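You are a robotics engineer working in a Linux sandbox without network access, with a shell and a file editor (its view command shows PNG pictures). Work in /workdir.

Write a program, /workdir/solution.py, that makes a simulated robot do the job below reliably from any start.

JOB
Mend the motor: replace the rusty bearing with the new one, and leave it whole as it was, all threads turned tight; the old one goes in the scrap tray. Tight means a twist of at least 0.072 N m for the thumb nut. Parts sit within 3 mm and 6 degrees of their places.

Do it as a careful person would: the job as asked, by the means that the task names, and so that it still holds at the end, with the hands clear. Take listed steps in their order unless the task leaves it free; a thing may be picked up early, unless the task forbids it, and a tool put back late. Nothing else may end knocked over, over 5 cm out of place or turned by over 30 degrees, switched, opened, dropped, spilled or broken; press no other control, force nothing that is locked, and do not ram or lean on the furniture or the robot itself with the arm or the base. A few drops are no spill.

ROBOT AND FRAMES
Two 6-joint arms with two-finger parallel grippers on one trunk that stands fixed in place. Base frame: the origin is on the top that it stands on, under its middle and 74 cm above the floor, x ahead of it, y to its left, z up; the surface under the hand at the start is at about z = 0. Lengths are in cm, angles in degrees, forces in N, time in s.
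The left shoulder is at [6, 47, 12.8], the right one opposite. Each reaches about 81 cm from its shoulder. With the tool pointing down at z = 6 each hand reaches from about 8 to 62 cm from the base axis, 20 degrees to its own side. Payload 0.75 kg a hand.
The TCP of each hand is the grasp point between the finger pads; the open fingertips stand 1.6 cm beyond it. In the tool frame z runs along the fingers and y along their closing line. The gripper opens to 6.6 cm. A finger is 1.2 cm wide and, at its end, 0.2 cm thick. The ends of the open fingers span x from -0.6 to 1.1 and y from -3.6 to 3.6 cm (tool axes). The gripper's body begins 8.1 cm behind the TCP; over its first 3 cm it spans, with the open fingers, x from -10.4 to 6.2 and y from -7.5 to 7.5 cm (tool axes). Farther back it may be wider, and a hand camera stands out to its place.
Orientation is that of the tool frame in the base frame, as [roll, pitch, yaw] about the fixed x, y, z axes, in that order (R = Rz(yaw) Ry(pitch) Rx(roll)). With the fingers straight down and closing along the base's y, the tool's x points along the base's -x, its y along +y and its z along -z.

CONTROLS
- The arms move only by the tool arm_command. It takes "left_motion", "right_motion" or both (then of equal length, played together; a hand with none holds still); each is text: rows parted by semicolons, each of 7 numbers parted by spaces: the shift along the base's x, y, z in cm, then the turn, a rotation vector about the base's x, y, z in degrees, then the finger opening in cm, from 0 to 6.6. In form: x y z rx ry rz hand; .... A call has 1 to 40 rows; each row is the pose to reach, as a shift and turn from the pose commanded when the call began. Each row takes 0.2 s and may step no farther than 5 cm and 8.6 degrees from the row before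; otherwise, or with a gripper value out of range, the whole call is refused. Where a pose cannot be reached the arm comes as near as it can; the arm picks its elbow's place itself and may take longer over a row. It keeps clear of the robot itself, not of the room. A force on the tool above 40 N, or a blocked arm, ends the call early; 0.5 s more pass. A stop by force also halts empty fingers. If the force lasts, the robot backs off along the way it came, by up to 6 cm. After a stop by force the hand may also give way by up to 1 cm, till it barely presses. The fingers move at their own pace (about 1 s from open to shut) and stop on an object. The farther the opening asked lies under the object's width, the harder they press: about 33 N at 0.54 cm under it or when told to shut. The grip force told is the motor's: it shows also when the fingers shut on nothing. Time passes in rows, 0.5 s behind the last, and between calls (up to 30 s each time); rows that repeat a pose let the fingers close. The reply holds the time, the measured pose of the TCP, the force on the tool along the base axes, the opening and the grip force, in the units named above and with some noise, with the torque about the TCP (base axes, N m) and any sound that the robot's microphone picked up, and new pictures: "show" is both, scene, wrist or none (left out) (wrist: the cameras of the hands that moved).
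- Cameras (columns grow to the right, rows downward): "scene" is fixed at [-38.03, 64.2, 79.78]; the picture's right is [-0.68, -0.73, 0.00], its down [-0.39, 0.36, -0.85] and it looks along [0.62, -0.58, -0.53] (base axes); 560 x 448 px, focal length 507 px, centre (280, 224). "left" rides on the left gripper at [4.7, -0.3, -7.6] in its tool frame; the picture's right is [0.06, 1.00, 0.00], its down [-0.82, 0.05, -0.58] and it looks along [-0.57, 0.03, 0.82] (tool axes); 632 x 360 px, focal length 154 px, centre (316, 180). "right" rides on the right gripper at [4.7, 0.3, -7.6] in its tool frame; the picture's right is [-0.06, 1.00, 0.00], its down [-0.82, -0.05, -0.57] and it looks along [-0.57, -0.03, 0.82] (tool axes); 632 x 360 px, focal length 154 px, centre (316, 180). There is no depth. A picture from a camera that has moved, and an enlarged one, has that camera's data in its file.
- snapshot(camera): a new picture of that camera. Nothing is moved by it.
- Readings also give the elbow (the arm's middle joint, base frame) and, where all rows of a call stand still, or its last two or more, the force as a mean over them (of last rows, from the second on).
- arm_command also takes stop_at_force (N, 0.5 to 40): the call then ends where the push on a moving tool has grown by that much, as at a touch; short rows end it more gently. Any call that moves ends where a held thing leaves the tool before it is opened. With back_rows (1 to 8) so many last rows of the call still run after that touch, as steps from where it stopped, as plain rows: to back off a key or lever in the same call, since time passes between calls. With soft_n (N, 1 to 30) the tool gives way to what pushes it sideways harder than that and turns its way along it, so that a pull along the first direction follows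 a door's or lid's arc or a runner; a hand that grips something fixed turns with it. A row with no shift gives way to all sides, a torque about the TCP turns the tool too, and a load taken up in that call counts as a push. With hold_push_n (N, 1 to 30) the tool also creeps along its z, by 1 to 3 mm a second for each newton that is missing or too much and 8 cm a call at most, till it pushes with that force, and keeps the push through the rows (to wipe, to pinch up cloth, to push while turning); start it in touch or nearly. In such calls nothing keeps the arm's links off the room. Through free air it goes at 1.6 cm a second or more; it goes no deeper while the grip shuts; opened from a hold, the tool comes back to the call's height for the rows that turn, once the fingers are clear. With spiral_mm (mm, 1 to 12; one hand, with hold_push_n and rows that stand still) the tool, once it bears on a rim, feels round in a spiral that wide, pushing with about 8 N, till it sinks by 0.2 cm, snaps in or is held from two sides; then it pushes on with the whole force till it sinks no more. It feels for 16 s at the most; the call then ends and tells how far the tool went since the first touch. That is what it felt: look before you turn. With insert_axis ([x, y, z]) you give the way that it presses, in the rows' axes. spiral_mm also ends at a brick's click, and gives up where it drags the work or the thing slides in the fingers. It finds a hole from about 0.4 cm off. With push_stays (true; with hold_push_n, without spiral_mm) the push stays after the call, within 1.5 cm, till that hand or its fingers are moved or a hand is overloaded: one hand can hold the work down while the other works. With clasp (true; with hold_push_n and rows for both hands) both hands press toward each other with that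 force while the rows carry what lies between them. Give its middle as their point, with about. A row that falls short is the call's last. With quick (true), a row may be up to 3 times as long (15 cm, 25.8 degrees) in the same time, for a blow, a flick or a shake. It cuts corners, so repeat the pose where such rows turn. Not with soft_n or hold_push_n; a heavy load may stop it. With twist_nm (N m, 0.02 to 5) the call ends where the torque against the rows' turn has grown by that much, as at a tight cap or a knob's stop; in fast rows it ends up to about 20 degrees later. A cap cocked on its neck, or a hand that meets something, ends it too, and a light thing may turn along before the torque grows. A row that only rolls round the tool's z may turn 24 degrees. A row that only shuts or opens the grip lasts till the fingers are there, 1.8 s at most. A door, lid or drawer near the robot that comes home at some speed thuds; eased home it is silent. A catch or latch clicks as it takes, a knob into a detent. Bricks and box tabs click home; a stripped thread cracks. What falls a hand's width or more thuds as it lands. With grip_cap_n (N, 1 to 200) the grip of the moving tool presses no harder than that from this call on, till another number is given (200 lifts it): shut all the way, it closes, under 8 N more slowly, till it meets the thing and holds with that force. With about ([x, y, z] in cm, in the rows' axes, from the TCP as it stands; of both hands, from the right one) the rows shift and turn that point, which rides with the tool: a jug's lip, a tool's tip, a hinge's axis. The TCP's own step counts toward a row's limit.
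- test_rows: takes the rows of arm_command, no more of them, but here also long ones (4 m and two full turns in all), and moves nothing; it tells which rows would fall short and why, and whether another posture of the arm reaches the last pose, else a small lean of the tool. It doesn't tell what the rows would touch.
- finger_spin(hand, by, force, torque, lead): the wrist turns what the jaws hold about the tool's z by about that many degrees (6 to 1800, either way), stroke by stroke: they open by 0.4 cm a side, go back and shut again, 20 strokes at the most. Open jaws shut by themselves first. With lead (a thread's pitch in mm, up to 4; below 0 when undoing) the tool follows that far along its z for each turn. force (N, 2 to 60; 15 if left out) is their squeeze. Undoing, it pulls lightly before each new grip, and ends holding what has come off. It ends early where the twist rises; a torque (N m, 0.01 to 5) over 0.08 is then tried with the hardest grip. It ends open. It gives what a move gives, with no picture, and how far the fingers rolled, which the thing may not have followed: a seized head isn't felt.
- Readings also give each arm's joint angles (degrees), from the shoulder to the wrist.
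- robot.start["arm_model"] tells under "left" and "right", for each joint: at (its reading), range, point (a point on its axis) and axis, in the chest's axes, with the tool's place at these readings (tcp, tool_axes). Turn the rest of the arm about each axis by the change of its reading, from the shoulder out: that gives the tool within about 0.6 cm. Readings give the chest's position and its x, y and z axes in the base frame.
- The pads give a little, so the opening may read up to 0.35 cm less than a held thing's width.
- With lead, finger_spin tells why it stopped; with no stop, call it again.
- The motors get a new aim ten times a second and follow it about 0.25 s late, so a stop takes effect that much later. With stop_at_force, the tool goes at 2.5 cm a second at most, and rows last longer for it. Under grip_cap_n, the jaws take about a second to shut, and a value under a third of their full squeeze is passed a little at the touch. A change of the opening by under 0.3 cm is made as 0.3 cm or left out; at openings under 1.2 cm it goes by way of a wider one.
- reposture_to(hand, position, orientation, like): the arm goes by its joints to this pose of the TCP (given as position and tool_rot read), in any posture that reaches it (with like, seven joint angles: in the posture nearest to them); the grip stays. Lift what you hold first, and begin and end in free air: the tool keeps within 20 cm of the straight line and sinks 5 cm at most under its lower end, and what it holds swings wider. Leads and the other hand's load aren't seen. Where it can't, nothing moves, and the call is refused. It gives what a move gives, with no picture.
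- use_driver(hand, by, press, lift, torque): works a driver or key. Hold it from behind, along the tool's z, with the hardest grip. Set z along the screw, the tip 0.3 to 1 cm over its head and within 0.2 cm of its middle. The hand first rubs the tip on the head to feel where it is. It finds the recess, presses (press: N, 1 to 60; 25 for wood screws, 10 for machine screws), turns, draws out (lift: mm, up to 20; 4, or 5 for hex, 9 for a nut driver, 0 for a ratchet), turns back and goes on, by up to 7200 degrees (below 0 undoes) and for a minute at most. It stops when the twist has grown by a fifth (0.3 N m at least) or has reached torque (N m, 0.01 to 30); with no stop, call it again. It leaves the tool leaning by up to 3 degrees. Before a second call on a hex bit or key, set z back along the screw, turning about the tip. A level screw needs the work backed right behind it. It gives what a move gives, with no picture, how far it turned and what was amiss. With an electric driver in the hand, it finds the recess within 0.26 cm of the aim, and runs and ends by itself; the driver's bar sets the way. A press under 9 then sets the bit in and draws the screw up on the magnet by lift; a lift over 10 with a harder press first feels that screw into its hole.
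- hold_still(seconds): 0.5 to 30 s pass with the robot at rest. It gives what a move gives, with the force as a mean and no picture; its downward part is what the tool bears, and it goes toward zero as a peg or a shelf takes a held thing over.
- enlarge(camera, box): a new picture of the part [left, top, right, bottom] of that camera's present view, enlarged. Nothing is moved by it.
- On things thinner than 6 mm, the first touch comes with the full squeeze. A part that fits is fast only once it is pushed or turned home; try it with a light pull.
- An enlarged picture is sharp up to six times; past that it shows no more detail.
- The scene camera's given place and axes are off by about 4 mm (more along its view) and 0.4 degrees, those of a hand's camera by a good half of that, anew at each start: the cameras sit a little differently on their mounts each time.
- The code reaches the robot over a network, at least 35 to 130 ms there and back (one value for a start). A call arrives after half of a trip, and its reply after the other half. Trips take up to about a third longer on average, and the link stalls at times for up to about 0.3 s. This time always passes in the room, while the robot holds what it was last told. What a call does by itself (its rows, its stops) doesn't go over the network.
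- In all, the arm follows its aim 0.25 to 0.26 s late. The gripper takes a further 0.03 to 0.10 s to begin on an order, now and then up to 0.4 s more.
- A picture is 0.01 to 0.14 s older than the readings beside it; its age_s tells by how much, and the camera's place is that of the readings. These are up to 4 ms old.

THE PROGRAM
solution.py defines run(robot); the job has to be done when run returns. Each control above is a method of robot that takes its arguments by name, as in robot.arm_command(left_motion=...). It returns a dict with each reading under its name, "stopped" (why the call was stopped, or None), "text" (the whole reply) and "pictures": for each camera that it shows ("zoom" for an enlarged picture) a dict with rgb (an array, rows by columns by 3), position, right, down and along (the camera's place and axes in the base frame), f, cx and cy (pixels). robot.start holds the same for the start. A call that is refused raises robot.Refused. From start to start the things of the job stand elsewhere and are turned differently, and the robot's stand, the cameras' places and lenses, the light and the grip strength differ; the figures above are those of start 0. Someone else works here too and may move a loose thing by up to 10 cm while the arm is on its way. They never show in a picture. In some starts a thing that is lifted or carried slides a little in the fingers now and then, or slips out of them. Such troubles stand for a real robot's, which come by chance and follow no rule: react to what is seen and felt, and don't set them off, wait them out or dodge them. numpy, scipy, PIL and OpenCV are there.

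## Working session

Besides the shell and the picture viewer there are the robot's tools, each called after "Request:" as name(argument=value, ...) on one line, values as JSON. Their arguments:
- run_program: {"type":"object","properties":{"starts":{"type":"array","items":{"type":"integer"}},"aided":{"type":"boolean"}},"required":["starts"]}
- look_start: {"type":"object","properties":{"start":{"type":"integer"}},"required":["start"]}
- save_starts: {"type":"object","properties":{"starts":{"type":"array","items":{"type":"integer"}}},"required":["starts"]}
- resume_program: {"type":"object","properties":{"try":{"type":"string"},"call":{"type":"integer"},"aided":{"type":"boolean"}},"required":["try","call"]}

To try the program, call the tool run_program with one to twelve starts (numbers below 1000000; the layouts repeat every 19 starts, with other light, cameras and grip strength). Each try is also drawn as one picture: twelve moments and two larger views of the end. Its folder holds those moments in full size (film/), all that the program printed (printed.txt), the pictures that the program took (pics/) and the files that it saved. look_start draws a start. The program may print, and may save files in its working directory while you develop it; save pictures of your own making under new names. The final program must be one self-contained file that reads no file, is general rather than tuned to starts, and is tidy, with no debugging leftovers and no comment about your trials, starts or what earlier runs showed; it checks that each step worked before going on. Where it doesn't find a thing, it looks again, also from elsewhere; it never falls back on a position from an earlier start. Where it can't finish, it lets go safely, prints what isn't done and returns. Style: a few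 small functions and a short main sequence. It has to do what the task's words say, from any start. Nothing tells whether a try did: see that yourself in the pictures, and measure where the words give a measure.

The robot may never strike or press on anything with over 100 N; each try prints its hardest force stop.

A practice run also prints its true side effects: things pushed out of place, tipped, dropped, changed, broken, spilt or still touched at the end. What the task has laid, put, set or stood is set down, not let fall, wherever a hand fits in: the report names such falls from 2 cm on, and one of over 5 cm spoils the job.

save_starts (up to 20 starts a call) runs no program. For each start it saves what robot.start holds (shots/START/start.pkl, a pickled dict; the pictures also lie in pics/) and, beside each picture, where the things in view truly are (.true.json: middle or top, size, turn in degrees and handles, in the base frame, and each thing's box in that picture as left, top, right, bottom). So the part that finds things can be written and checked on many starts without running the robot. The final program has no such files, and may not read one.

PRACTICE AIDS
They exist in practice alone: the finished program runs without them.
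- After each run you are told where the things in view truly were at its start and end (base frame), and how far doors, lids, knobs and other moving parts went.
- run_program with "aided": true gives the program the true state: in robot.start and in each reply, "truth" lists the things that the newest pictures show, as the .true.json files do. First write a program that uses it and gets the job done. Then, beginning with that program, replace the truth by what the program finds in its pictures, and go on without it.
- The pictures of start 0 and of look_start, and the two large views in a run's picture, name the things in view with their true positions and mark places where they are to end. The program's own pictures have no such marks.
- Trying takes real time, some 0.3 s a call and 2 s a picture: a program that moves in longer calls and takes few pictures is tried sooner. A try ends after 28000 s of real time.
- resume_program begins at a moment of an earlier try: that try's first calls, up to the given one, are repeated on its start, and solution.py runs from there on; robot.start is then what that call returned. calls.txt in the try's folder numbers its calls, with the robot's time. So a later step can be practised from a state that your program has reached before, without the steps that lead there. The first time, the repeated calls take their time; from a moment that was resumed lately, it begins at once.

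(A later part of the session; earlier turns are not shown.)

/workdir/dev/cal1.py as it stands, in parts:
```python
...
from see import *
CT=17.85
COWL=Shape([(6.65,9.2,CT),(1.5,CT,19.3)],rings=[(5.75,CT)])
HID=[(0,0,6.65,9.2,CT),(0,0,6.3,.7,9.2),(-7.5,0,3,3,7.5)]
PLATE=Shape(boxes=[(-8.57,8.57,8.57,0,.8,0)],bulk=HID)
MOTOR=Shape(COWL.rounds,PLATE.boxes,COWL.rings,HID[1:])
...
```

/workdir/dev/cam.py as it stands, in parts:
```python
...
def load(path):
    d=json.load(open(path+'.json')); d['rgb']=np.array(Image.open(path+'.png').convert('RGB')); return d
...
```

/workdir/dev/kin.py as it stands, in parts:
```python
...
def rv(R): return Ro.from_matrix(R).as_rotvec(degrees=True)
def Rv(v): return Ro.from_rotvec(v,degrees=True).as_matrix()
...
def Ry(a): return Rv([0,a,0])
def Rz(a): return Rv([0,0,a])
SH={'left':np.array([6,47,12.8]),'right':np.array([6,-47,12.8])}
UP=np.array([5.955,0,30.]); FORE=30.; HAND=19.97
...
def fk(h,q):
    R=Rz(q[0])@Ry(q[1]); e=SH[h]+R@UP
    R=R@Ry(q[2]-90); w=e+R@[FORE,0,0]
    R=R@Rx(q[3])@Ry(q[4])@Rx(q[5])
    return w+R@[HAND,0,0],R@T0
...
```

```bash
cd /workdir/dev; sed -i 's/^CT=17.85/CT=17.8/; s/(-8.57,8.57,8.57,0,.8,0)/(-8.57,8.57,8.57,0,.76,0)/; s/5\.75/5.94/g; s/6\.65,9\.2,/6.68,9.22,/g' cal1.py; python3 cal1.py >/dev/null; cat > cal3.py <<'EOF'
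import pickle
from see import *
from scipy.optimize import least_squares
F=pickle.load(open('/tmp/fits.pkl','rb'))
print('fits ok',np.mean([f['sc'][2]>.8 for f in F]),[ (f['s'],f['k'],round(f['sc'][2],2)) for f in F if f['sc'][2]<=.8])
def lever(h,q):
    p,R=fk(h,q); e=SH[h]+Rz(q[0])@Ry(q[1])@UP; w=p-R[:,2]*HAND; r=lambda x:(Rz(-q[0])@(x-SH[h]))[0]
    m=w+R[:,2]*9
    return np.array([0,(.6*r(e)+r(m))/50,(r(m)-r(e))/30,0,(r(m)-r(w))/9,0])
def model(x,f,use):
    h,q=f['h'],f['q']; p0,R0=fk(h,q); e=f['qc']-q
    p,R=fk(h,q+x[:6]+use[0]*lever(h,q)*[0,x[12],x[13],0,x[14],0]+use[1]*np.array([x[15]*e[0],x[16]*e[1],x[17]*e[2],0,0,0]))
    o=p+R@(R0.T@(f['o']-p0)+x[6:9]); A=R@Rv(x[9:12])@R0.T@f['A']
    # motor as seen in the nominal frame
    G=f['A']@A.T; pm=f['o']+G@(np.array([*f['m'],0])-o)
    return np.r_[pm-f['p'],rv(G@f['R'].T)],pm+G[:,2]*17.8-f['p']-f['R'][:,2]*17.8
for use in ((0,0),(1,0),(1,1)):
  print('use',use)
  for s in (0,6,7,13,15):
    for h in ('left','right'):
        S=[f for f in F if f['s']==s and f['h']==h and f['sc'][2]>.8]
        def res(x): 
            out=[x/np.array([4]*6+[.3]*3+[.3]*3+[2]*3+[1]*3)]
            for f in S:
                d=model(x,f,use)[0]; C=np.linalg.inv(f['H'])+np.diag([.03**2]*3+[.1**2]*3); out.append(np.linalg.solve(np.linalg.cholesky(C),d))
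            return np.concatenate(out)
        x=least_squares(res,np.zeros(18),loss='soft_l1').x; D=[model(x,f,use) for f in S]
        print(s,h[0],len(S),x[:6],x[6:9],x[12:15] if use[0] else '',x[15:] if use[1] else '','top rms',np.sqrt(np.mean([d[1]**2 for d in D],0)),'rot',np.sqrt(np.mean([d[0][3:]**2 for d in D],0)))
EOF
python3 cal3.py
```

```text
fits ok 0.63 [(0, 0, np.float64(0.68)), (0, 6, np.float64(0.51)), (0, 7, np.float64(0.69)), (0, 9, np.float64(0.65)), (0, 10, np.float64(0.52)), (0, 14, np.float64(0.28)), (0, 17, np.float64(0.48)), (0, 18, np.float64(0.43)), (0, 19, np.float64(0.73)), (6, 0, np.float64(0.7)), (6, 7, np.float64(0.53)), (6, 8, np.float64(0.33)), (6, 14, np.float64(0.52)), (6, 17, np.float64(0.7)), (6, 18, np.float64(0.8)), (7, 8, np.float64(0.72)), (7, 10, np.float64(0.77)), (7, 17, np.float64(0.69)), (7, 18, np.float64(0.77)), (7, 19, np.float64(0.66)), (13, 0, np.float64(0.62)), (13, 4, np.float64(0.31)), (13, 6, np.float64(0.69)), (13, 7, np.float64(0.65)), (13, 8, np.float64(0.66)), (13, 9, np.float64(0.68)), (13, 10, np.float64(0.72)), (13, 14, np.float64(0.47)), (13, 17, np.float64(0.7)), (13, 18, np.float64(0.79)), (13, 19, np.float64(0.63)), (15, 4, np.float64(0.5)), (15, 7, np.float64(0.65)), (15, 10, np.float64(0.64)), (15, 17, np.float64(0.58)), (15, 18, np.float64(0.54)), (15, 19, np.float64(0.8))]
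use (0, 0)
0 l 6 [-0.49  0.69 -0.49  2.32  1.07  0.59] [-0.1   0.22 -0.23]   top rms [0.04 0.15 0.15] rot [0.1  0.08 0.1 ]
0 r 5 [ 0.24 -0.72  0.62  2.21 -3.06  4.18] [ 0.46  0.3  -0.47]   top rms [0.08 0.02 0.06] rot [0.07 0.32 0.21]
6 l 7 [ 0.43  1.11 -1.87  0.04  3.34  1.35] [-0.11  0.3   0.06]   top rms [0.03 0.07 0.08] rot [0.11 0.08 0.15]
6 r 7 [ 0.46 -0.12 -0.52 -1.64  1.62  0.67] [-0.11 -0.31  0.24]   top rms [0.03 0.09 0.09] rot [0.18 0.18 0.19]
7 l 9 [ 0.31 -1.02  0.62 -2.44 -1.58  0.46] [ 0.33 -0.02 -0.06]   top rms [0.06 0.13 0.1 ] rot [0.16 0.33 4.41]
7 r 6 [-0.7   0.25 -1.03  0.98  2.52 -4.5 ] [0.01 0.01 0.01]   top rms [0.02 0.04 0.05] rot [0.07 0.08 0.24]
13 l 4 [-1.19  0.71 -1.22  2.78 -0.27 -1.84] [-0.02  0.04  0.09]   top rms [0.03 0.03 0.03] rot [0.1  0.09 0.14]
13 r 5 [ 0.92  0.4  -1.09 -2.35  0.88 -0.21] [0.04 0.24 0.04]   top rms [0.03 0.07 0.06] rot [0.08 0.06 0.12]
15 l 8 [-0.26 -0.13  0.58  0.76 -0.53 -2.2 ] [-0.02  0.37 -0.11]   top rms [0.06 0.14 0.07] rot [0.16 0.07 0.11]
15 r 6 [ 0.98  1.03 -1.43 -3.52  1.56  2.09] [ 0.18 -0.22 -0.36]   top rms [0.03 0.05 0.05] rot [0.11 0.09 0.13]
use (1, 0)
0 l 6 [-0.45  1.84 -2.43  2.27  1.43  0.6 ] [ 0.03  0.2  -0.32] [-0.77  1.46 -0.96]  top rms [0.02 0.18 0.04] rot [0.13 0.09 0.12]
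0 r 5 [ 0.24 -1.69  0.42  2.21 -3.02  4.18] [ 0.41  0.3  -0.38] [0.84 0.21 0.07]  top rms [0.09 0.03 0.04] rot [0.08 0.34 0.21]
6 l 7 [ 0.45  0.65 -1.65  0.01  2.88  1.33] [-0.16  0.29 -0.15] [ 0.25  0.47 -0.7 ]  top rms [0.03 0.05 0.07] rot [0.12 0.1  0.19]
6 r 7 [ 0.32  0.48 -3.28 -1.49  2.06  0.62] [-0.03 -0.21  0.29] [-0.34  2.26 -1.28]  top rms [0.05 0.08 0.05] rot [0.14 0.21 0.23]
7 l 9 [ 0.38 -0.22  1.59 -2.52 -1.62  0.51] [ 0.49 -0.06 -0.26] [-0.45 -1.1  -0.04]  top rms [0.04 0.13 0.1 ] rot [0.13 0.27 4.39]
7 r 6 [-0.72  0.21 -1.55  1.    2.45 -4.51] [-0.03  0.02 -0.01] [-0.06  0.69 -0.38]  top rms [0.02 0.04 0.04] rot [0.08 0.08 0.24]
13 l 4 [-1.2   0.71 -2.03  2.79 -0.25 -1.84] [-0.06  0.04  0.11] [-0.07  0.86 -0.35]  top rms [0.03 0.03 0.01] rot [0.08 0.1  0.15]
13 r 5 [ 0.94  0.09 -2.41 -2.35  0.84 -0.15] [-0.    0.24 -0.01] [ 0.23  1.5  -1.29]  top rms [0.01 0.02 0.02] rot [0.06 0.06 0.11]
15 l 8 [-0.25  0.07 -0.1   0.75 -0.46 -2.2 ] [ 0.01  0.36 -0.15] [-0.08  0.62 -0.61]  top rms [0.06 0.14 0.07] rot [0.18 0.1  0.11]
15 r 6 [ 1.02  1.01 -2.63 -3.56  1.69  2.1 ] [ 0.1  -0.23 -0.2 ] [-0.19  1.15 -0.18]  top rms [0.03 0.04 0.04] rot [0.11 0.08 0.12]
use (1, 1)
0 l 6 [-0.37  1.89 -2.37  2.21  1.41  0.71] [ 0.05  0.17 -0.33] [-0.78  1.36 -0.94] [-0.12  0.    0.01] top rms [0.03 0.18 0.03] rot [0.14 0.1  0.11]
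0 r 5 [ 0.55 -1.42  1.55  1.8  -3.04  4.56] [ 0.18  0.21 -0.3 ] [ 0.16 -0.39  0.09] [ 0.88 -0.33 -0.03] top rms [0.02 0.02 0.04] rot [0.07 0.14 0.26]
6 l 7 [ 0.45  1.37 -1.92  0.09  3.55  1.4 ] [-0.1   0.27  0.1 ] [-0.16 -0.14 -0.3 ] [-0.04  0.02  0.12] top rms [0.04 0.06 0.04] rot [0.13 0.11 0.14]
6 r 7 [ 0.3   0.65 -3.44 -1.47  2.2   0.59] [-0.01 -0.2   0.35] [-0.45  2.18 -1.06] [ 0.03 -0.03 -0.02] top rms [0.05 0.08 0.04] rot [0.14 0.23 0.22]
7 l 9 [ 0.42 -0.1   1.17 -2.56 -1.52  0.52] [ 0.5  -0.07 -0.23] [-0.49 -0.76 -0.14] [-0.01  0.06  0.04] top rms [0.04 0.14 0.11] rot [0.11 0.27 4.38]
7 r 6 [-0.81  0.37 -1.94  1.09  2.59 -4.61] [0.03 0.06 0.  ] [-0.09  0.78 -0.28] [-0.12 -0.05 -0.05] top rms [0.03 0.03 0.02] rot [0.06 0.08 0.21]
13 l 4 [-1.28  0.07 -1.02  2.85 -0.51 -1.98] [-0.17  0.04  0.07] [ 0.27  0.4  -0.47] [0.33 0.13 0.01] top rms [0.01 0.02 0.01] rot [0.06 0.07 0.12]
13 r 5 [ 0.94 -0.18 -1.27 -2.35  0.66 -0.13] [ 0.    0.24 -0.09] [ 0.41  0.52 -1.18] [ 0.04 -0.06 -0.06] top rms [0.02 0.02 0.01] rot [0.07 0.06 0.11]
15 l 8 [-0.27  0.04 -0.34  0.71 -0.35 -2.2 ] [ 0.    0.38 -0.14] [-0.    0.84 -0.79] [-0.05  0.06  0.08] top rms [0.06 0.14 0.07] rot [0.17 0.1  0.1 ]
15 r 6 [ 0.92  1.14 -2.56 -3.47  1.7   1.98] [ 0.17 -0.21 -0.23] [-0.18  0.89 -0.08] [-0.2  -0.01 -0.03] top rms [0.02 0.04 0.05] rot [0.1  0.06 0.11]
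```

```bash
cd /workdir; ls; ls dev; cat dev/kin.py; cat dev/arm2.py
```

```text
dev
pics
runs
shots
solution.py
start0
__pycache__
arm1.py
arm2.py
cal1.py
cal2.py
cal3.py
cam.py
fit0.py
geo.py
kin.py
lib0.py
mont.py
pl.py
see.py
stiff.py
import numpy as np
from scipy.spatial.transform import Rotation as Ro
def rpy(a): return Ro.from_euler('xyz',a,degrees=True).as_matrix()
def rv(R): return Ro.from_matrix(R).as_rotvec(degrees=True)
def Rv(v): return Ro.from_rotvec(v,degrees=True).as_matrix()
def Rx(a): return Rv([a,0,0])
def Ry(a): return Rv([0,a,0])
def Rz(a): return Rv([0,0,a])
SH={'left':np.array([6,47,12.8]),'right':np.array([6,-47,12.8])}
UP=np.array([5.955,0,30.]); FORE=30.; HAND=19.97
T0=np.array([[0,0,1],[0,1,0],[-1,0,0.]])
# canonical joints: waist (about +z), shoulder (about y), elbow, roll(about x), pitch, roll
def fk(h,q):
    R=Rz(q[0])@Ry(q[1]); e=SH[h]+R@UP
    R=R@Ry(q[2]-90); w=e+R@[FORE,0,0]
    R=R@Rx(q[3])@Ry(q[4])@Rx(q[5])
    return w+R@[HAND,0,0],R@T0
def ik(h,p,R):
    Rh=R@T0.T; w=p-Rh[:,0]*HAND-SH[h]
    q0=np.degrees(np.arctan2(w[1],w[0])); r=np.hypot(w[0],w[1]); d=np.linalg.norm(w); L=np.linalg.norm(UP)
    c=(d*d-L*L-FORE*FORE)/(2*L*FORE); bend=np.arccos(np.clip(c,-1,1))
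    a=np.arctan2(r,w[2])-np.arctan2(FORE*np.sin(bend),L+FORE*np.cos(bend)); off=np.arctan2(UP[0],UP[2])
    q1=np.degrees(a-off); q2=np.degrees(bend+off)
    M=(Rz(q0)@Ry(q1+q2-90)).T@Rh
    e=Ro.from_matrix(M).as_euler('XYX',degrees=True)
    return np.array([q0,q1,q2,e[0],e[1],e[2]])
def jread(r,h):
    j=np.array(r[h+'_joint angles'])[[0,1,3,4,5,6]]
    return j*(np.array([-1,1,1,-1,1,-1]) if h=='left' else 1)
def jac(h,q):
    p0,R0=fk(h,q); J=np.zeros((6,6))
    for j in range(6):
        d=np.array(q,float); d[j]+=1e-3; p,R=fk(h,d)
        J[:3,j]=(p-p0)/1e-3; J[3:,j]=rv(R@R0.T)/1e-3
    return J   # cm per deg, deg per deg
def torques(h,r):
    J=jac(h,jread(r,h)); return J[:3].T@r[h+'_contact_force']*0.01*57.296+J[3:].T@r[h+'_wrist_torque']
from kin import *
import pickle
np.set_printoptions(precision=2,suppress=True,linewidth=200)
DOWN=np.diag([-1.,1,-1])
def tool(yaw=0,lean=0): return Rz(yaw)@Ry(-lean)@DOWN
K=np.array([43,265,227,10.4,37,10.4])*np.pi/180
class Arm:
    def __init__(s,robot,h):
        s.r=robot; s.h=h; s.log=[]; s.read(robot.hold_still(seconds=.5)); s.w=s.width; s.sync()
    def read(s,r):
        s.last=r; s.p=np.array(r[s.h+'_position']); s.R=rpy(r[s.h+'_tool_rot']); s.q=ik(s.h,s.p,s.R); s.width=r[s.h+'_width']
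    def call(s,name,**k):
        r=getattr(s.r,name)(**k)
        if 'right_position' in r: s.read(r)
        s.log.append((name,k,r,getattr(s,'qc',None))); return r
    def sync(s):
        q=s.q.copy()
        s.call('reposture_to',hand=s.h,position=s.p.tolist(),orientation=list(s.last[s.h+'_tool_rot']),like=list(s.last[s.h+'_joint angles']))
        s.qc=q; s.aim=s.q.copy(); s.side=np.array([0,1.,1,0,0,0])
    def play(s,q):
        r=np.hypot(*(fk(s.h,q)[0]-SH[s.h])[:2])
        return np.array([.1,.13+.014*r,.17,.08,.1,.15])
    def sag(s,q):
        r=np.hypot(*(fk(s.h,q)[0]-SH[s.h])[:2])
        return np.array([0,-.35-.014*r,-.35,0,0,0])
    def send(s,Q,**k):
        p0,R0=fk(s.h,s.qc); rows=[]
        for q in Q:
            p,R=fk(s.h,q); rows.append(' '.join('%.3f'%x for x in [*(p-p0),*rv(R@R0.T),s.w]))
        s.qc=Q[-1]
        r=s.call('arm_command',**{s.h+'_motion':';'.join(rows)},**k)
        if r['stopped']: print('STOP',r['stopped']); s.sync()
        return r
    def follow(s,path,hold=0,**k):
        q=s.q; qc=s.qc; Q=[]
        for qt in path:
            d=qt-q; side=np.clip(s.side+d/.03,-1,1)
            qc=qc+d+side*s.play(qt)-s.side*s.play(q)+s.sag(qt)-s.sag(q); q=qt; s.side=side; Q.append(qc)
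        return s.send(Q+[Q[-1]]*hold,**k)
    def line(s,p,R,step=3,**k):
        p=np.array(p,float); rot=rv(R@s.R.T)
        n=int(max(1,np.ceil(np.linalg.norm(p-s.p)/step),np.ceil(np.linalg.norm(rot)/5)))
        return s.follow([ik(s.h,s.p+(p-s.p)*i/n,Rv(rot*i/n)@s.R) for i in range(1,n+1)],**k)
    def nudge(s,xy,joints,tol=.04,n=8,gain=.8):
        out=[]
        for i in range(n):
            e=xy-s.p[:2]; out.append(np.hypot(*e))
            if np.hypot(*e)<tol: break
            J=jac(s.h,s.q)[:2][:,joints]; d=np.linalg.solve(J,e); d[np.linalg.norm(J,axis=0)*abs(d)<tol*.5]=0
            dq=np.zeros(6); dq[joints]=d*gain; s.follow([s.q+dq])
        return out
    def go(s,p,R,tol=.05,ztol=.15,**k):
        p=np.array(p,float); s.line(p,R,**k)
        for i in range(2):
            if abs(s.p[2]-p[2])>ztol or np.linalg.norm(rv(R@s.R.T))>.7: s.line(p,R)
        s.nudge(p[:2],[0,4],tol=tol)
    def grip(s,w,n=1): s.w=w; s.send([s.qc]*n)
    def show(s,tag=''):
        r=s.last;h=s.h
        print(tag,'t',r['time'],s.p,'F',r[h+'_contact_force'],'T',r[h+'_wrist_torque'],'w',s.width,[l for l in r['text'].splitlines() if 'heard' in l] or '')
    def roll(s,q5,rise=0,step=24,**k):
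        d=q5-s.qc[5]; n=int(np.ceil(abs(d)/(step-.1))); dq=np.linalg.solve(jac(s.h,s.q),[0,0,rise,0,0,0]); dq[5]=d
        return s.send([s.qc+dq*(i+1)/n for i in range(n)],**k)
    def relax(s):
        qc=s.q+s.sag(s.q); n=int(max(1,np.ceil(abs(qc-s.qc).max()/1.5))); s.side=np.zeros(6); s.send([s.qc+(qc-s.qc)*(i+1)/n for i in range(n)])
    def push(s,F,n=2):
        J=jac(s.h,s.q); s.send([s.qc+J[2]*F*.573/K*(i+1)/n for i in range(n)])
dR0=Rv([3.6,.3,-3.3]); dp0=np.array([-.97,1.0,-.15])
def P0(x,y,z): return np.array([x,y,z])-dp0
def R0(yaw=0,lean=0): return dR0.T@tool(yaw,lean)
def zoom(a,box=(211,110,421,230)): return a.call('enlarge',camera=a.h,box=list(box))
def scene(a,P,half,name=None):
    if not hasattr(a,'sc'): a.sc=a.call('snapshot',camera='scene')['pictures']['scene']
    c=a.sc
    X=(np.array(P,float)-c['position'])@np.array([c['right'],c['down'],c['along']]).T
    u,v=c['cx']+c['f']*X[0]/X[2],c['cy']+c['f']*X[1]/X[2]; w=half*c['f']/X[2]
    r=a.call('enlarge',camera='scene',box=[int(u-w),int(v-w*.8),int(u+w),int(v+w*.8)])
    T=[t for t in r['truth'] if t['name']==name]
    if T:
        t=min(T,key=lambda t:np.linalg.norm(np.array(t['centre'])-P)); print('    ',name,t['centre'],t['yaw'],t['tilt']); return t
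def dump(a): pickle.dump(a.log,open('log.pkl','wb'))
def lower(a,xy,R,z,step=.4,n=14):
    lag=0
    for k in range(n):
        z0=a.p[2]; a.line([*xy,z0-step],R); lag=max(0,lag+step-(z0-a.p[2])); a.show('   lower lag %.2f'%lag)
        if a.p[2]<z or lag>.9: break
```

```bash
cd /workdir; cat dev/see.py; cat dev/geo.py; cat dev/cal1.py; cat solution.py
```

```text
import numpy as np, cv2
from kin import *
UPZ=np.array([0,0,1.])
def unit(v): return v/np.linalg.norm(v,axis=-1,keepdims=True)

class Shape:
    """Upright cylinders (radius, bottom, top) on one axis, boxes (x0, x1, half width, bottom, top, turn) and further circles (radius, height).
    The bulk, cylinders (x, y, radius, bottom, top), hides edges and shows none."""
    def __init__(s,rounds=(),boxes=(),rings=(),bulk=()):
        s.rounds,s.boxes,s.rings,s.bulk=rounds,boxes,rings,bulk
    def outline(s,eye,gap):
        P,T=[],[]
        def line(a,b):
            n=max(2,int(np.linalg.norm(b-a)/gap)); t=(np.arange(n)[:,None]+.5)/n
            P.append(a+(b-a)*t); T.append(np.tile(unit(b-a),(n,1)))
        for r,z in [*s.rings,*[(r,z) for r,*zs in s.rounds for z in zs]]:
            a=np.linspace(0,2*np.pi,max(12,int(6.3*r/gap)),endpoint=False)
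            P.append(np.c_[r*np.cos(a),r*np.sin(a),z+0*a]); T.append(np.c_[-np.sin(a),np.cos(a),0*a])
        for r,z0,z1 in s.rounds:
            for side in (-1,1) if np.hypot(*eye[:2])>1.3*r else ():
                a=np.arctan2(eye[1],eye[0])+side*np.arccos(r/np.hypot(*eye[:2]))
                line(*np.array([(r*np.cos(a),r*np.sin(a),z) for z in (z0,z1)]))
        for x0,x1,y,z0,z1,turn in s.boxes:
            for z in (z0,z1):
                corners=np.array([(x0,-y,z),(x1,-y,z),(x1,y,z),(x0,y,z)])@Rz(turn).T
                for k in range(4): line(corners[k-1],corners[k])
        P,T=np.vstack(P),np.vstack(T); seen=~s.hides(P,eye)
        return P[seen],T[seen]
    def hides(s,P,eye):
        D=eye-P+1e-9; hidden=np.zeros(len(P),bool)
        for x,y,r,z0,z1 in [*[(0,0,*c) for c in s.rounds],*s.bulk]:
            t=np.sort(np.clip((np.array([z0+.01,z1-.01])-P[:,2:])/D[:,2:],0,1),axis=1); Q=P[:,:2]-(x,y)
            near=np.clip(-(Q*D[:,:2]).sum(1)/(D[:,:2]**2).sum(1),t[:,0],t[:,1])
            hidden|=(t[:,0]<t[:,1])&(np.linalg.norm(Q+near[:,None]*D[:,:2],axis=1)<r-.01)
        for x0,x1,y,z0,z1,turn in s.boxes:
            t=np.sort((np.array([[(x0+.01,.01-y,z0+.01)],[(x1-.01,y-.01,z1-.01)]])-P@Rz(turn))/(D@Rz(turn)),axis=0)
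            hidden|=np.maximum(t[0].max(1),0)<np.minimum(t[1].min(1),1)
        return hidden

def finger_hull(width,side):
    return np.array([(x,side*(width/2+y),z) for z,xs,ys in ((1.7,(-.25,.8),(0,.2)),(-4,(-2,2.4),(0,2.3)),(-6.5,(-2,2.4),(0,4))) for x in xs for y in ys])

class View:
    def __init__(s,pic,origin,axes,hulls=()):
        s.rgb,s.f,s.mid,s.origin,s.axes=pic['rgb'],pic['f'],np.array([pic['cx'],pic['cy']])-.5,origin,axes
        s.img=cv2.GaussianBlur(np.sqrt(s.rgb.astype(np.float32)+6)*16,(0,0),.8)
        hid=np.zeros(s.rgb.shape[:2],np.uint8)
        for h in hulls: cv2.fillConvexPoly(hid,cv2.convexHull(s.project(h).astype(np.int32)),1)
        s.free=1-cv2.dilate(hid,np.ones((7,7),np.uint8)).astype(np.float32)
        gx,gy=cv2.Sobel(s.img,-1,1,0)/8,cv2.Sobel(s.img,-1,0,1)/8
        s.grain=np.dstack([(gx*gx-gy*gy).sum(2),2*(gx*gy).sum(2)])/((gx*gx+gy*gy).sum(2)+12)[...,None]*s.free[...,None]
    def project(s,P):
        X=(P-s.origin)@s.axes
        return s.mid+s.f*X[...,:2]/np.maximum(X[...,2:],.3)
    def ray(s,uv):
        d=(np.asarray(uv,float)-s.mid)/s.f
        return np.concatenate([d,np.ones(d.shape[:-1]+(1,))],-1)@s.axes.T
    def on_plane(s,uv,z):
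        d=s.ray(uv); return s.origin+d*(z-s.origin[2])/d[...,2:]
    def sample(s,img,uv):
        uv=uv.astype(np.float32); return cv2.remap(img,uv[...,0],uv[...,1],cv2.INTER_LINEAR)
    def pixel(s,p): return max((p-s.origin)@s.axes[:,2],1)/s.f
    def edges(s,shape,p,R,gap=5):
        P,T=shape.outline((s.origin-p)@R,gap*s.pixel(p)); uv=s.project(P@R.T+p)
        t=s.project((P+1e-3*T)@R.T+p)-uv; size=np.linalg.norm(t,axis=1); keep=size>.4*np.median(size)
        return P[keep],uv[keep],unit(t[keep])[:,::-1]*[1,-1]

def search(view,shape,p,R,span,depths=(0,),turns=(0,),blur=2.):
    """Slides the outline over the picture; gives the place, orientation and score of the best match."""
    grain=cv2.GaussianBlur(view.grain,(0,0),blur); best=(p,R,-1); step=1.3*blur*view.pixel(p)
    ticks=np.arange(-(span//step),span//step+1)*step; shifts=np.stack(np.meshgrid(ticks,ticks,[0]),-1).reshape(-1,3)
    shifts=shifts[np.linalg.norm(shifts,axis=1)<=span]
    for turn in turns:
        for depth in depths:
            p1,R1=p+unit(p-view.origin)*depth,Rz(turn)@R; P,_,n=view.edges(shape,p1,R1,8)
            want=np.c_[n[:,0]**2-n[:,1]**2,2*n[:,0]*n[:,1]]
            for part in np.array_split(shifts,len(shifts)//3000+1):
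                score=(view.sample(grain,view.project(P@R1.T+p1+part[:,None]))*want).sum(2).mean(1)
                if score.max()>best[2]: best=(p1+part[score.argmax()],R1,score.max())
    return best

def refine(view,shape,p,R,slack,reaches=(6,4,3,2,2),info=None):
    """Pulls the outline onto the nearest edges; slack is how freely it shifts (cm) and turns (degrees) along each axis."""
    x=np.zeros(6); prior=np.diag(1/np.array(slack,float)**2)
    pose=lambda x:(p+x[:3],Rv(x[3:])@R)
    for reach in reaches:
        P,uv,n=view.edges(shape,*pose(x),4)
        s=np.arange(-reach-1,reach+1.1,.5); line=uv[:,None]+n[:,None]*s[:,None]; along=(n[:,::-1]*[1,-1])[:,None]
        profile=sum(view.sample(view.img,line+k*along) for k in (-1.2,0,1.2))/3
        g=np.linalg.norm(profile[:,2:]-profile[:,:-2],axis=2); s=s[2:-2]; a,b,c=g[:,:-2],g[:,1:-1],g[:,2:]
        pick=(np.sqrt(b)*((b>=a)&(b>c))*np.exp(-(s/reach)**2)).argmax(1); a,b,c=(v[np.arange(len(P)),pick] for v in (a,b,c))
        gap=s[pick]+np.clip(.25*(a-c)/np.minimum(a-2*b+c,-1e-6),-.5,.5)
        free=view.sample(view.free,line[:,[0,-1]]).min(1)>.99; weight=free*(b>=a)*(b>c)*np.clip(b/8,0,1)**2
        J=np.stack([((view.project(P@pose(x+d)[1].T+pose(x+d)[0])-uv)*n).sum(1)/1e-3 for d in np.eye(6)*1e-3],1); dx=np.zeros(6)
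        for _ in range(6):
            w=weight/(1+((gap-J@dx)/(reach/3))**2)**2/4
            dx=np.linalg.solve(J.T@(J*w[:,None])+prior,J.T@(w*gap)-prior@x)
        x=x+dx
    good=free&(abs(gap-J@dx)<1)&(weight>.1)
    if info is not None: info.update(P=P,uv=uv,n=n,res=gap-J@dx,good=good,free=free,H=J.T@(J*w[:,None]),b=b,J=J,w=w)
    return (*pose(x),good.sum()/max(free.sum(),.4*len(P)))

def square(h,z): 
    c=[(h,h,z),(-h,h,z),(-h,-h,z),(h,-h,z)]; return list(zip(c,c[1:]+c[:1]))
def draw(view,items,k=1):
    im=cv2.resize(view.rgb,None,fx=k,fy=k,interpolation=cv2.INTER_CUBIC)
    cs,_=cv2.findContours((view.free<.5).astype(np.uint8),cv2.RETR_LIST,cv2.CHAIN_APPROX_NONE); cv2.drawContours(im,[c*k for c in cs],-1,(255,0,255),1)
    for shape,p,R in items:
        for u,v in (view.edges(shape,p,R,6)[1]+.5)*k-.5:
            if abs(u)<1e4 and abs(v)<1e4: cv2.circle(im,(int(round(u*4)),int(round(v*4))),4,(0,255,255),-1,cv2.LINE_AA,2)
    return im
def sheet(ims,cols,w=None,out='/tmp/m.png'):
    from PIL import Image
    if w: ims=[cv2.resize(i,(w,round(i.shape[0]*w/i.shape[1])),interpolation=cv2.INTER_AREA) for i in ims]
    H=max(i.shape[0] for i in ims);W=max(i.shape[1] for i in ims); M=np.zeros((H*((len(ims)+cols-1)//cols),W*cols,3),np.uint8)
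    for k,i in enumerate(ims): M[H*(k//cols):H*(k//cols)+i.shape[0],W*(k%cols):W*(k%cols)+i.shape[1]]=i
    Image.fromarray(M).save(out)
np.set_printoptions(precision=2,suppress=True,linewidth=200)
from see import *
def bundle(make,g,items,sig=.15,iters=4,slack=[2,2,2,5,5,5],reaches=(4,3,2,2)):
    """items: [view,p,R]; g: dict of parameters; make(g)->Shape"""
    keys=list(g); g0=dict(g)
    for it in range(iters):
        H=np.eye(len(keys))/sig**2; b=-np.array([g[k]-g0[k] for k in keys])/sig**2; sc=[]; rms=[]
        for item in items:
            view,p,R=item[:3]; info={}; p,R,s=refine(view,make(g),p,R,slack,reaches,info); item[1:3]=p,R; sc.append(s)
            if s<.4: continue
            uv=view.project(info['P']@R.T+p); G=[]
            for k in keys:
                P2=make({**g,k:g[k]+.02}).outline((view.origin-p)@R,.25*view.pixel(p))[0]; P1=make(g).outline((view.origin-p)@R,.25*view.pixel(p))[0]
                from scipy.spatial import cKDTree
                a=P1[cKDTree(P1).query(info['P'])[1]]; d,i=cKDTree(P2).query(a); e=((view.project(P2[i]@R.T+p)-view.project(a@R.T+p))*info['n']).sum(1)/.02
                G.append(e*(d<.05))
            G=np.array(G).T; J=info['J']; w=info['w']; r=info['res']; A=np.linalg.inv(J.T@(J*w[:,None])+np.diag(1/np.array(slack)**2.)); B=J.T@(G*w[:,None])
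            H+=G.T@(G*w[:,None])-B.T@A@B; b+=G.T@(w*r)-B.T@A@(J.T@(w*r)); rms.append(np.sqrt((w*r*r).sum()/w.sum()))
        d=np.linalg.solve(H,b); g={k:g[k]+x for k,x in zip(keys,d)}
        print(it,{k:round(float(v),2) for k,v in g.items()},'score %.2f rms %.2f'%(np.median(sc),np.median(rms)))
    return g
import pickle,sys,time
from see import *
CT=17.8
COWL=Shape([(6.68,9.22,CT),(1.5,CT,19.3)],rings=[(5.94,CT)])
HID=[(0,0,6.68,9.22,CT),(0,0,6.3,.7,9.2),(-7.5,0,3,3,7.5)]
PLATE=Shape(boxes=[(-8.57,8.57,8.57,0,.76,0)],bulk=HID)
MOTOR=Shape(COWL.rounds,PLATE.boxes,COWL.rings,HID[1:])
def nominal(v,key='zoom'):
    c=v[key]; p,R=fk(v['h'],v['q'])
    return View(c,np.array(c['position']),np.array([c['right'],c['down'],c['along']]).T,[finger_hull(v['w'],s)@R.T+p for s in(-1,1)])
def fit(view,m):
    p=np.array([*m,0.]); I=np.eye(3)
    top=Shape([(r,a-CT,b-CT) for r,a,b in COWL.rounds],rings=[(5.94,0)])
    t,_,s1=search(view,top,p+CT*UPZ,I,4.5,depths=(-1.5,-.75,0,.75,1.5))
    b,Rb,s2=search(view,PLATE,t-CT*UPZ,I,2.5,turns=range(-9,10,3))
    up=unit(t-b); R=Rv(np.degrees(np.cross(UPZ,up)))@Rb
    info={}; p,R,s=refine(view,MOTOR,t-R[:,2]*CT,R,[2,2,2,5,5,5],(8,6,4,3,2,2),info)
    return p,R,(s1,s2,s),info
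if __name__=='__main__':
    out=[];ims=[]
    for s in (0,6,7,13,15):
        V=pickle.load(open(f'/workdir/runs/026_start{s}/cal.pkl','rb'))['views']
        for k,v in enumerate(V):
            view=nominal(v); t0=time.time(); p,R,sc,info=fit(view,v['m'])
            if s==0: print(s,v['h'],k,p+R[:,2]*CT-[*v['m'],CT],rv(R),np.array(sc),'%.1fs'%(time.time()-t0))
            out.append(dict(s=s,k=k,h=v['h'],q=v['q'],qc=v['qc'],m=v['m'],p=p,R=R,sc=sc,H=info['H'],o=view.origin,A=view.axes))
            if (s,k) in ((0,11),(0,14),(7,5),(15,15)): ims.append(draw(view,[(MOTOR,p,R)]))
    pickle.dump(out,open('/tmp/fits.pkl','wb')); sheet(ims,2)
import sys,os,time
sys.path.insert(0,'/workdir/dev')
from arm2 import *
def run(robot):
    T={t['name']:t for t in robot.start['truth'] if 'centre' in t}; m=np.array(T['fan cowl']['centre'][:2])
    A={h:Arm(robot,h) for h in ('left','right')}; out=[]
    home=lambda a:a.line((26,np.sign(SH[a.h][1])*44,33),tool(0),step=4)
    for a in A.values(): home(a)
    for h,a in A.items():
        v=m-SH[h][:2]; r=np.linalg.norm(v); az=np.degrees(np.arctan2(v[1],v[0])); sg=np.sign(SH[h][1])
        for rr,da,z,yaw,lean in ((28,25,30,-25,10),(38,0,32,0,0),(42,-12,31,45,0),(42,12,31,-45,0),(r-2,0,26,0,25),(r-3,0,24,0,15),(44,0,22.5,0,0),(33,0,17,0,0),(24,0,14,0,20),(24,30,30,-25,0)):
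            if sg>0: da,yaw=-da,-yaw
            if rr<30: da,yaw=-da,-yaw
            b=np.radians(az+da); p=np.array([*SH[h][:2]+rr*np.array([np.cos(b),np.sin(b)]),z])
            a.line(p,tool(az+da+yaw,lean),step=4)
            c=a.call('snapshot',camera=h)['pictures'][h]
            P=np.array([[*m+[i,j],k] for i in(-1,1) for j in(-1,1) for k in (0,1)],float); P[:,:2]=m+(P[:,:2]-m)*np.where(P[:,2:]>0,6,10); P[:,2]*=19
            X=(P-c['position'])@np.array([c['right'],c['down'],c['along']]).T; uv=np.array([c['cx'],c['cy']])+c['f']*X[:,:2]/np.maximum(X[:,2:],3)
            lo,hi=np.maximum(uv.min(0)-12,0),np.minimum(uv.max(0)+12,[632,360]); hh=min(180,max((hi-lo)[1],(hi-lo)[0]*360/632)/2); hw=np.array([hh*632/360,hh]); cc=np.clip((lo+hi)/2,hw,[632,360]-hw)
            zr=a.call('enlarge',camera=h,box=[int(x) for x in [*cc-hw,*cc+hw]])
            out.append(dict(h=h,q=a.q,qc=a.qc,w=a.width,full=c,zoom=zr['pictures']['zoom'],truth=zr['truth'],m=m))
        home(a); out[-1]['tips']=zoom(a,(250,118,386,195))['pictures']['zoom']
    pickle.dump(dict(views=out,start=robot.start),open('cal.pkl','wb'))
```

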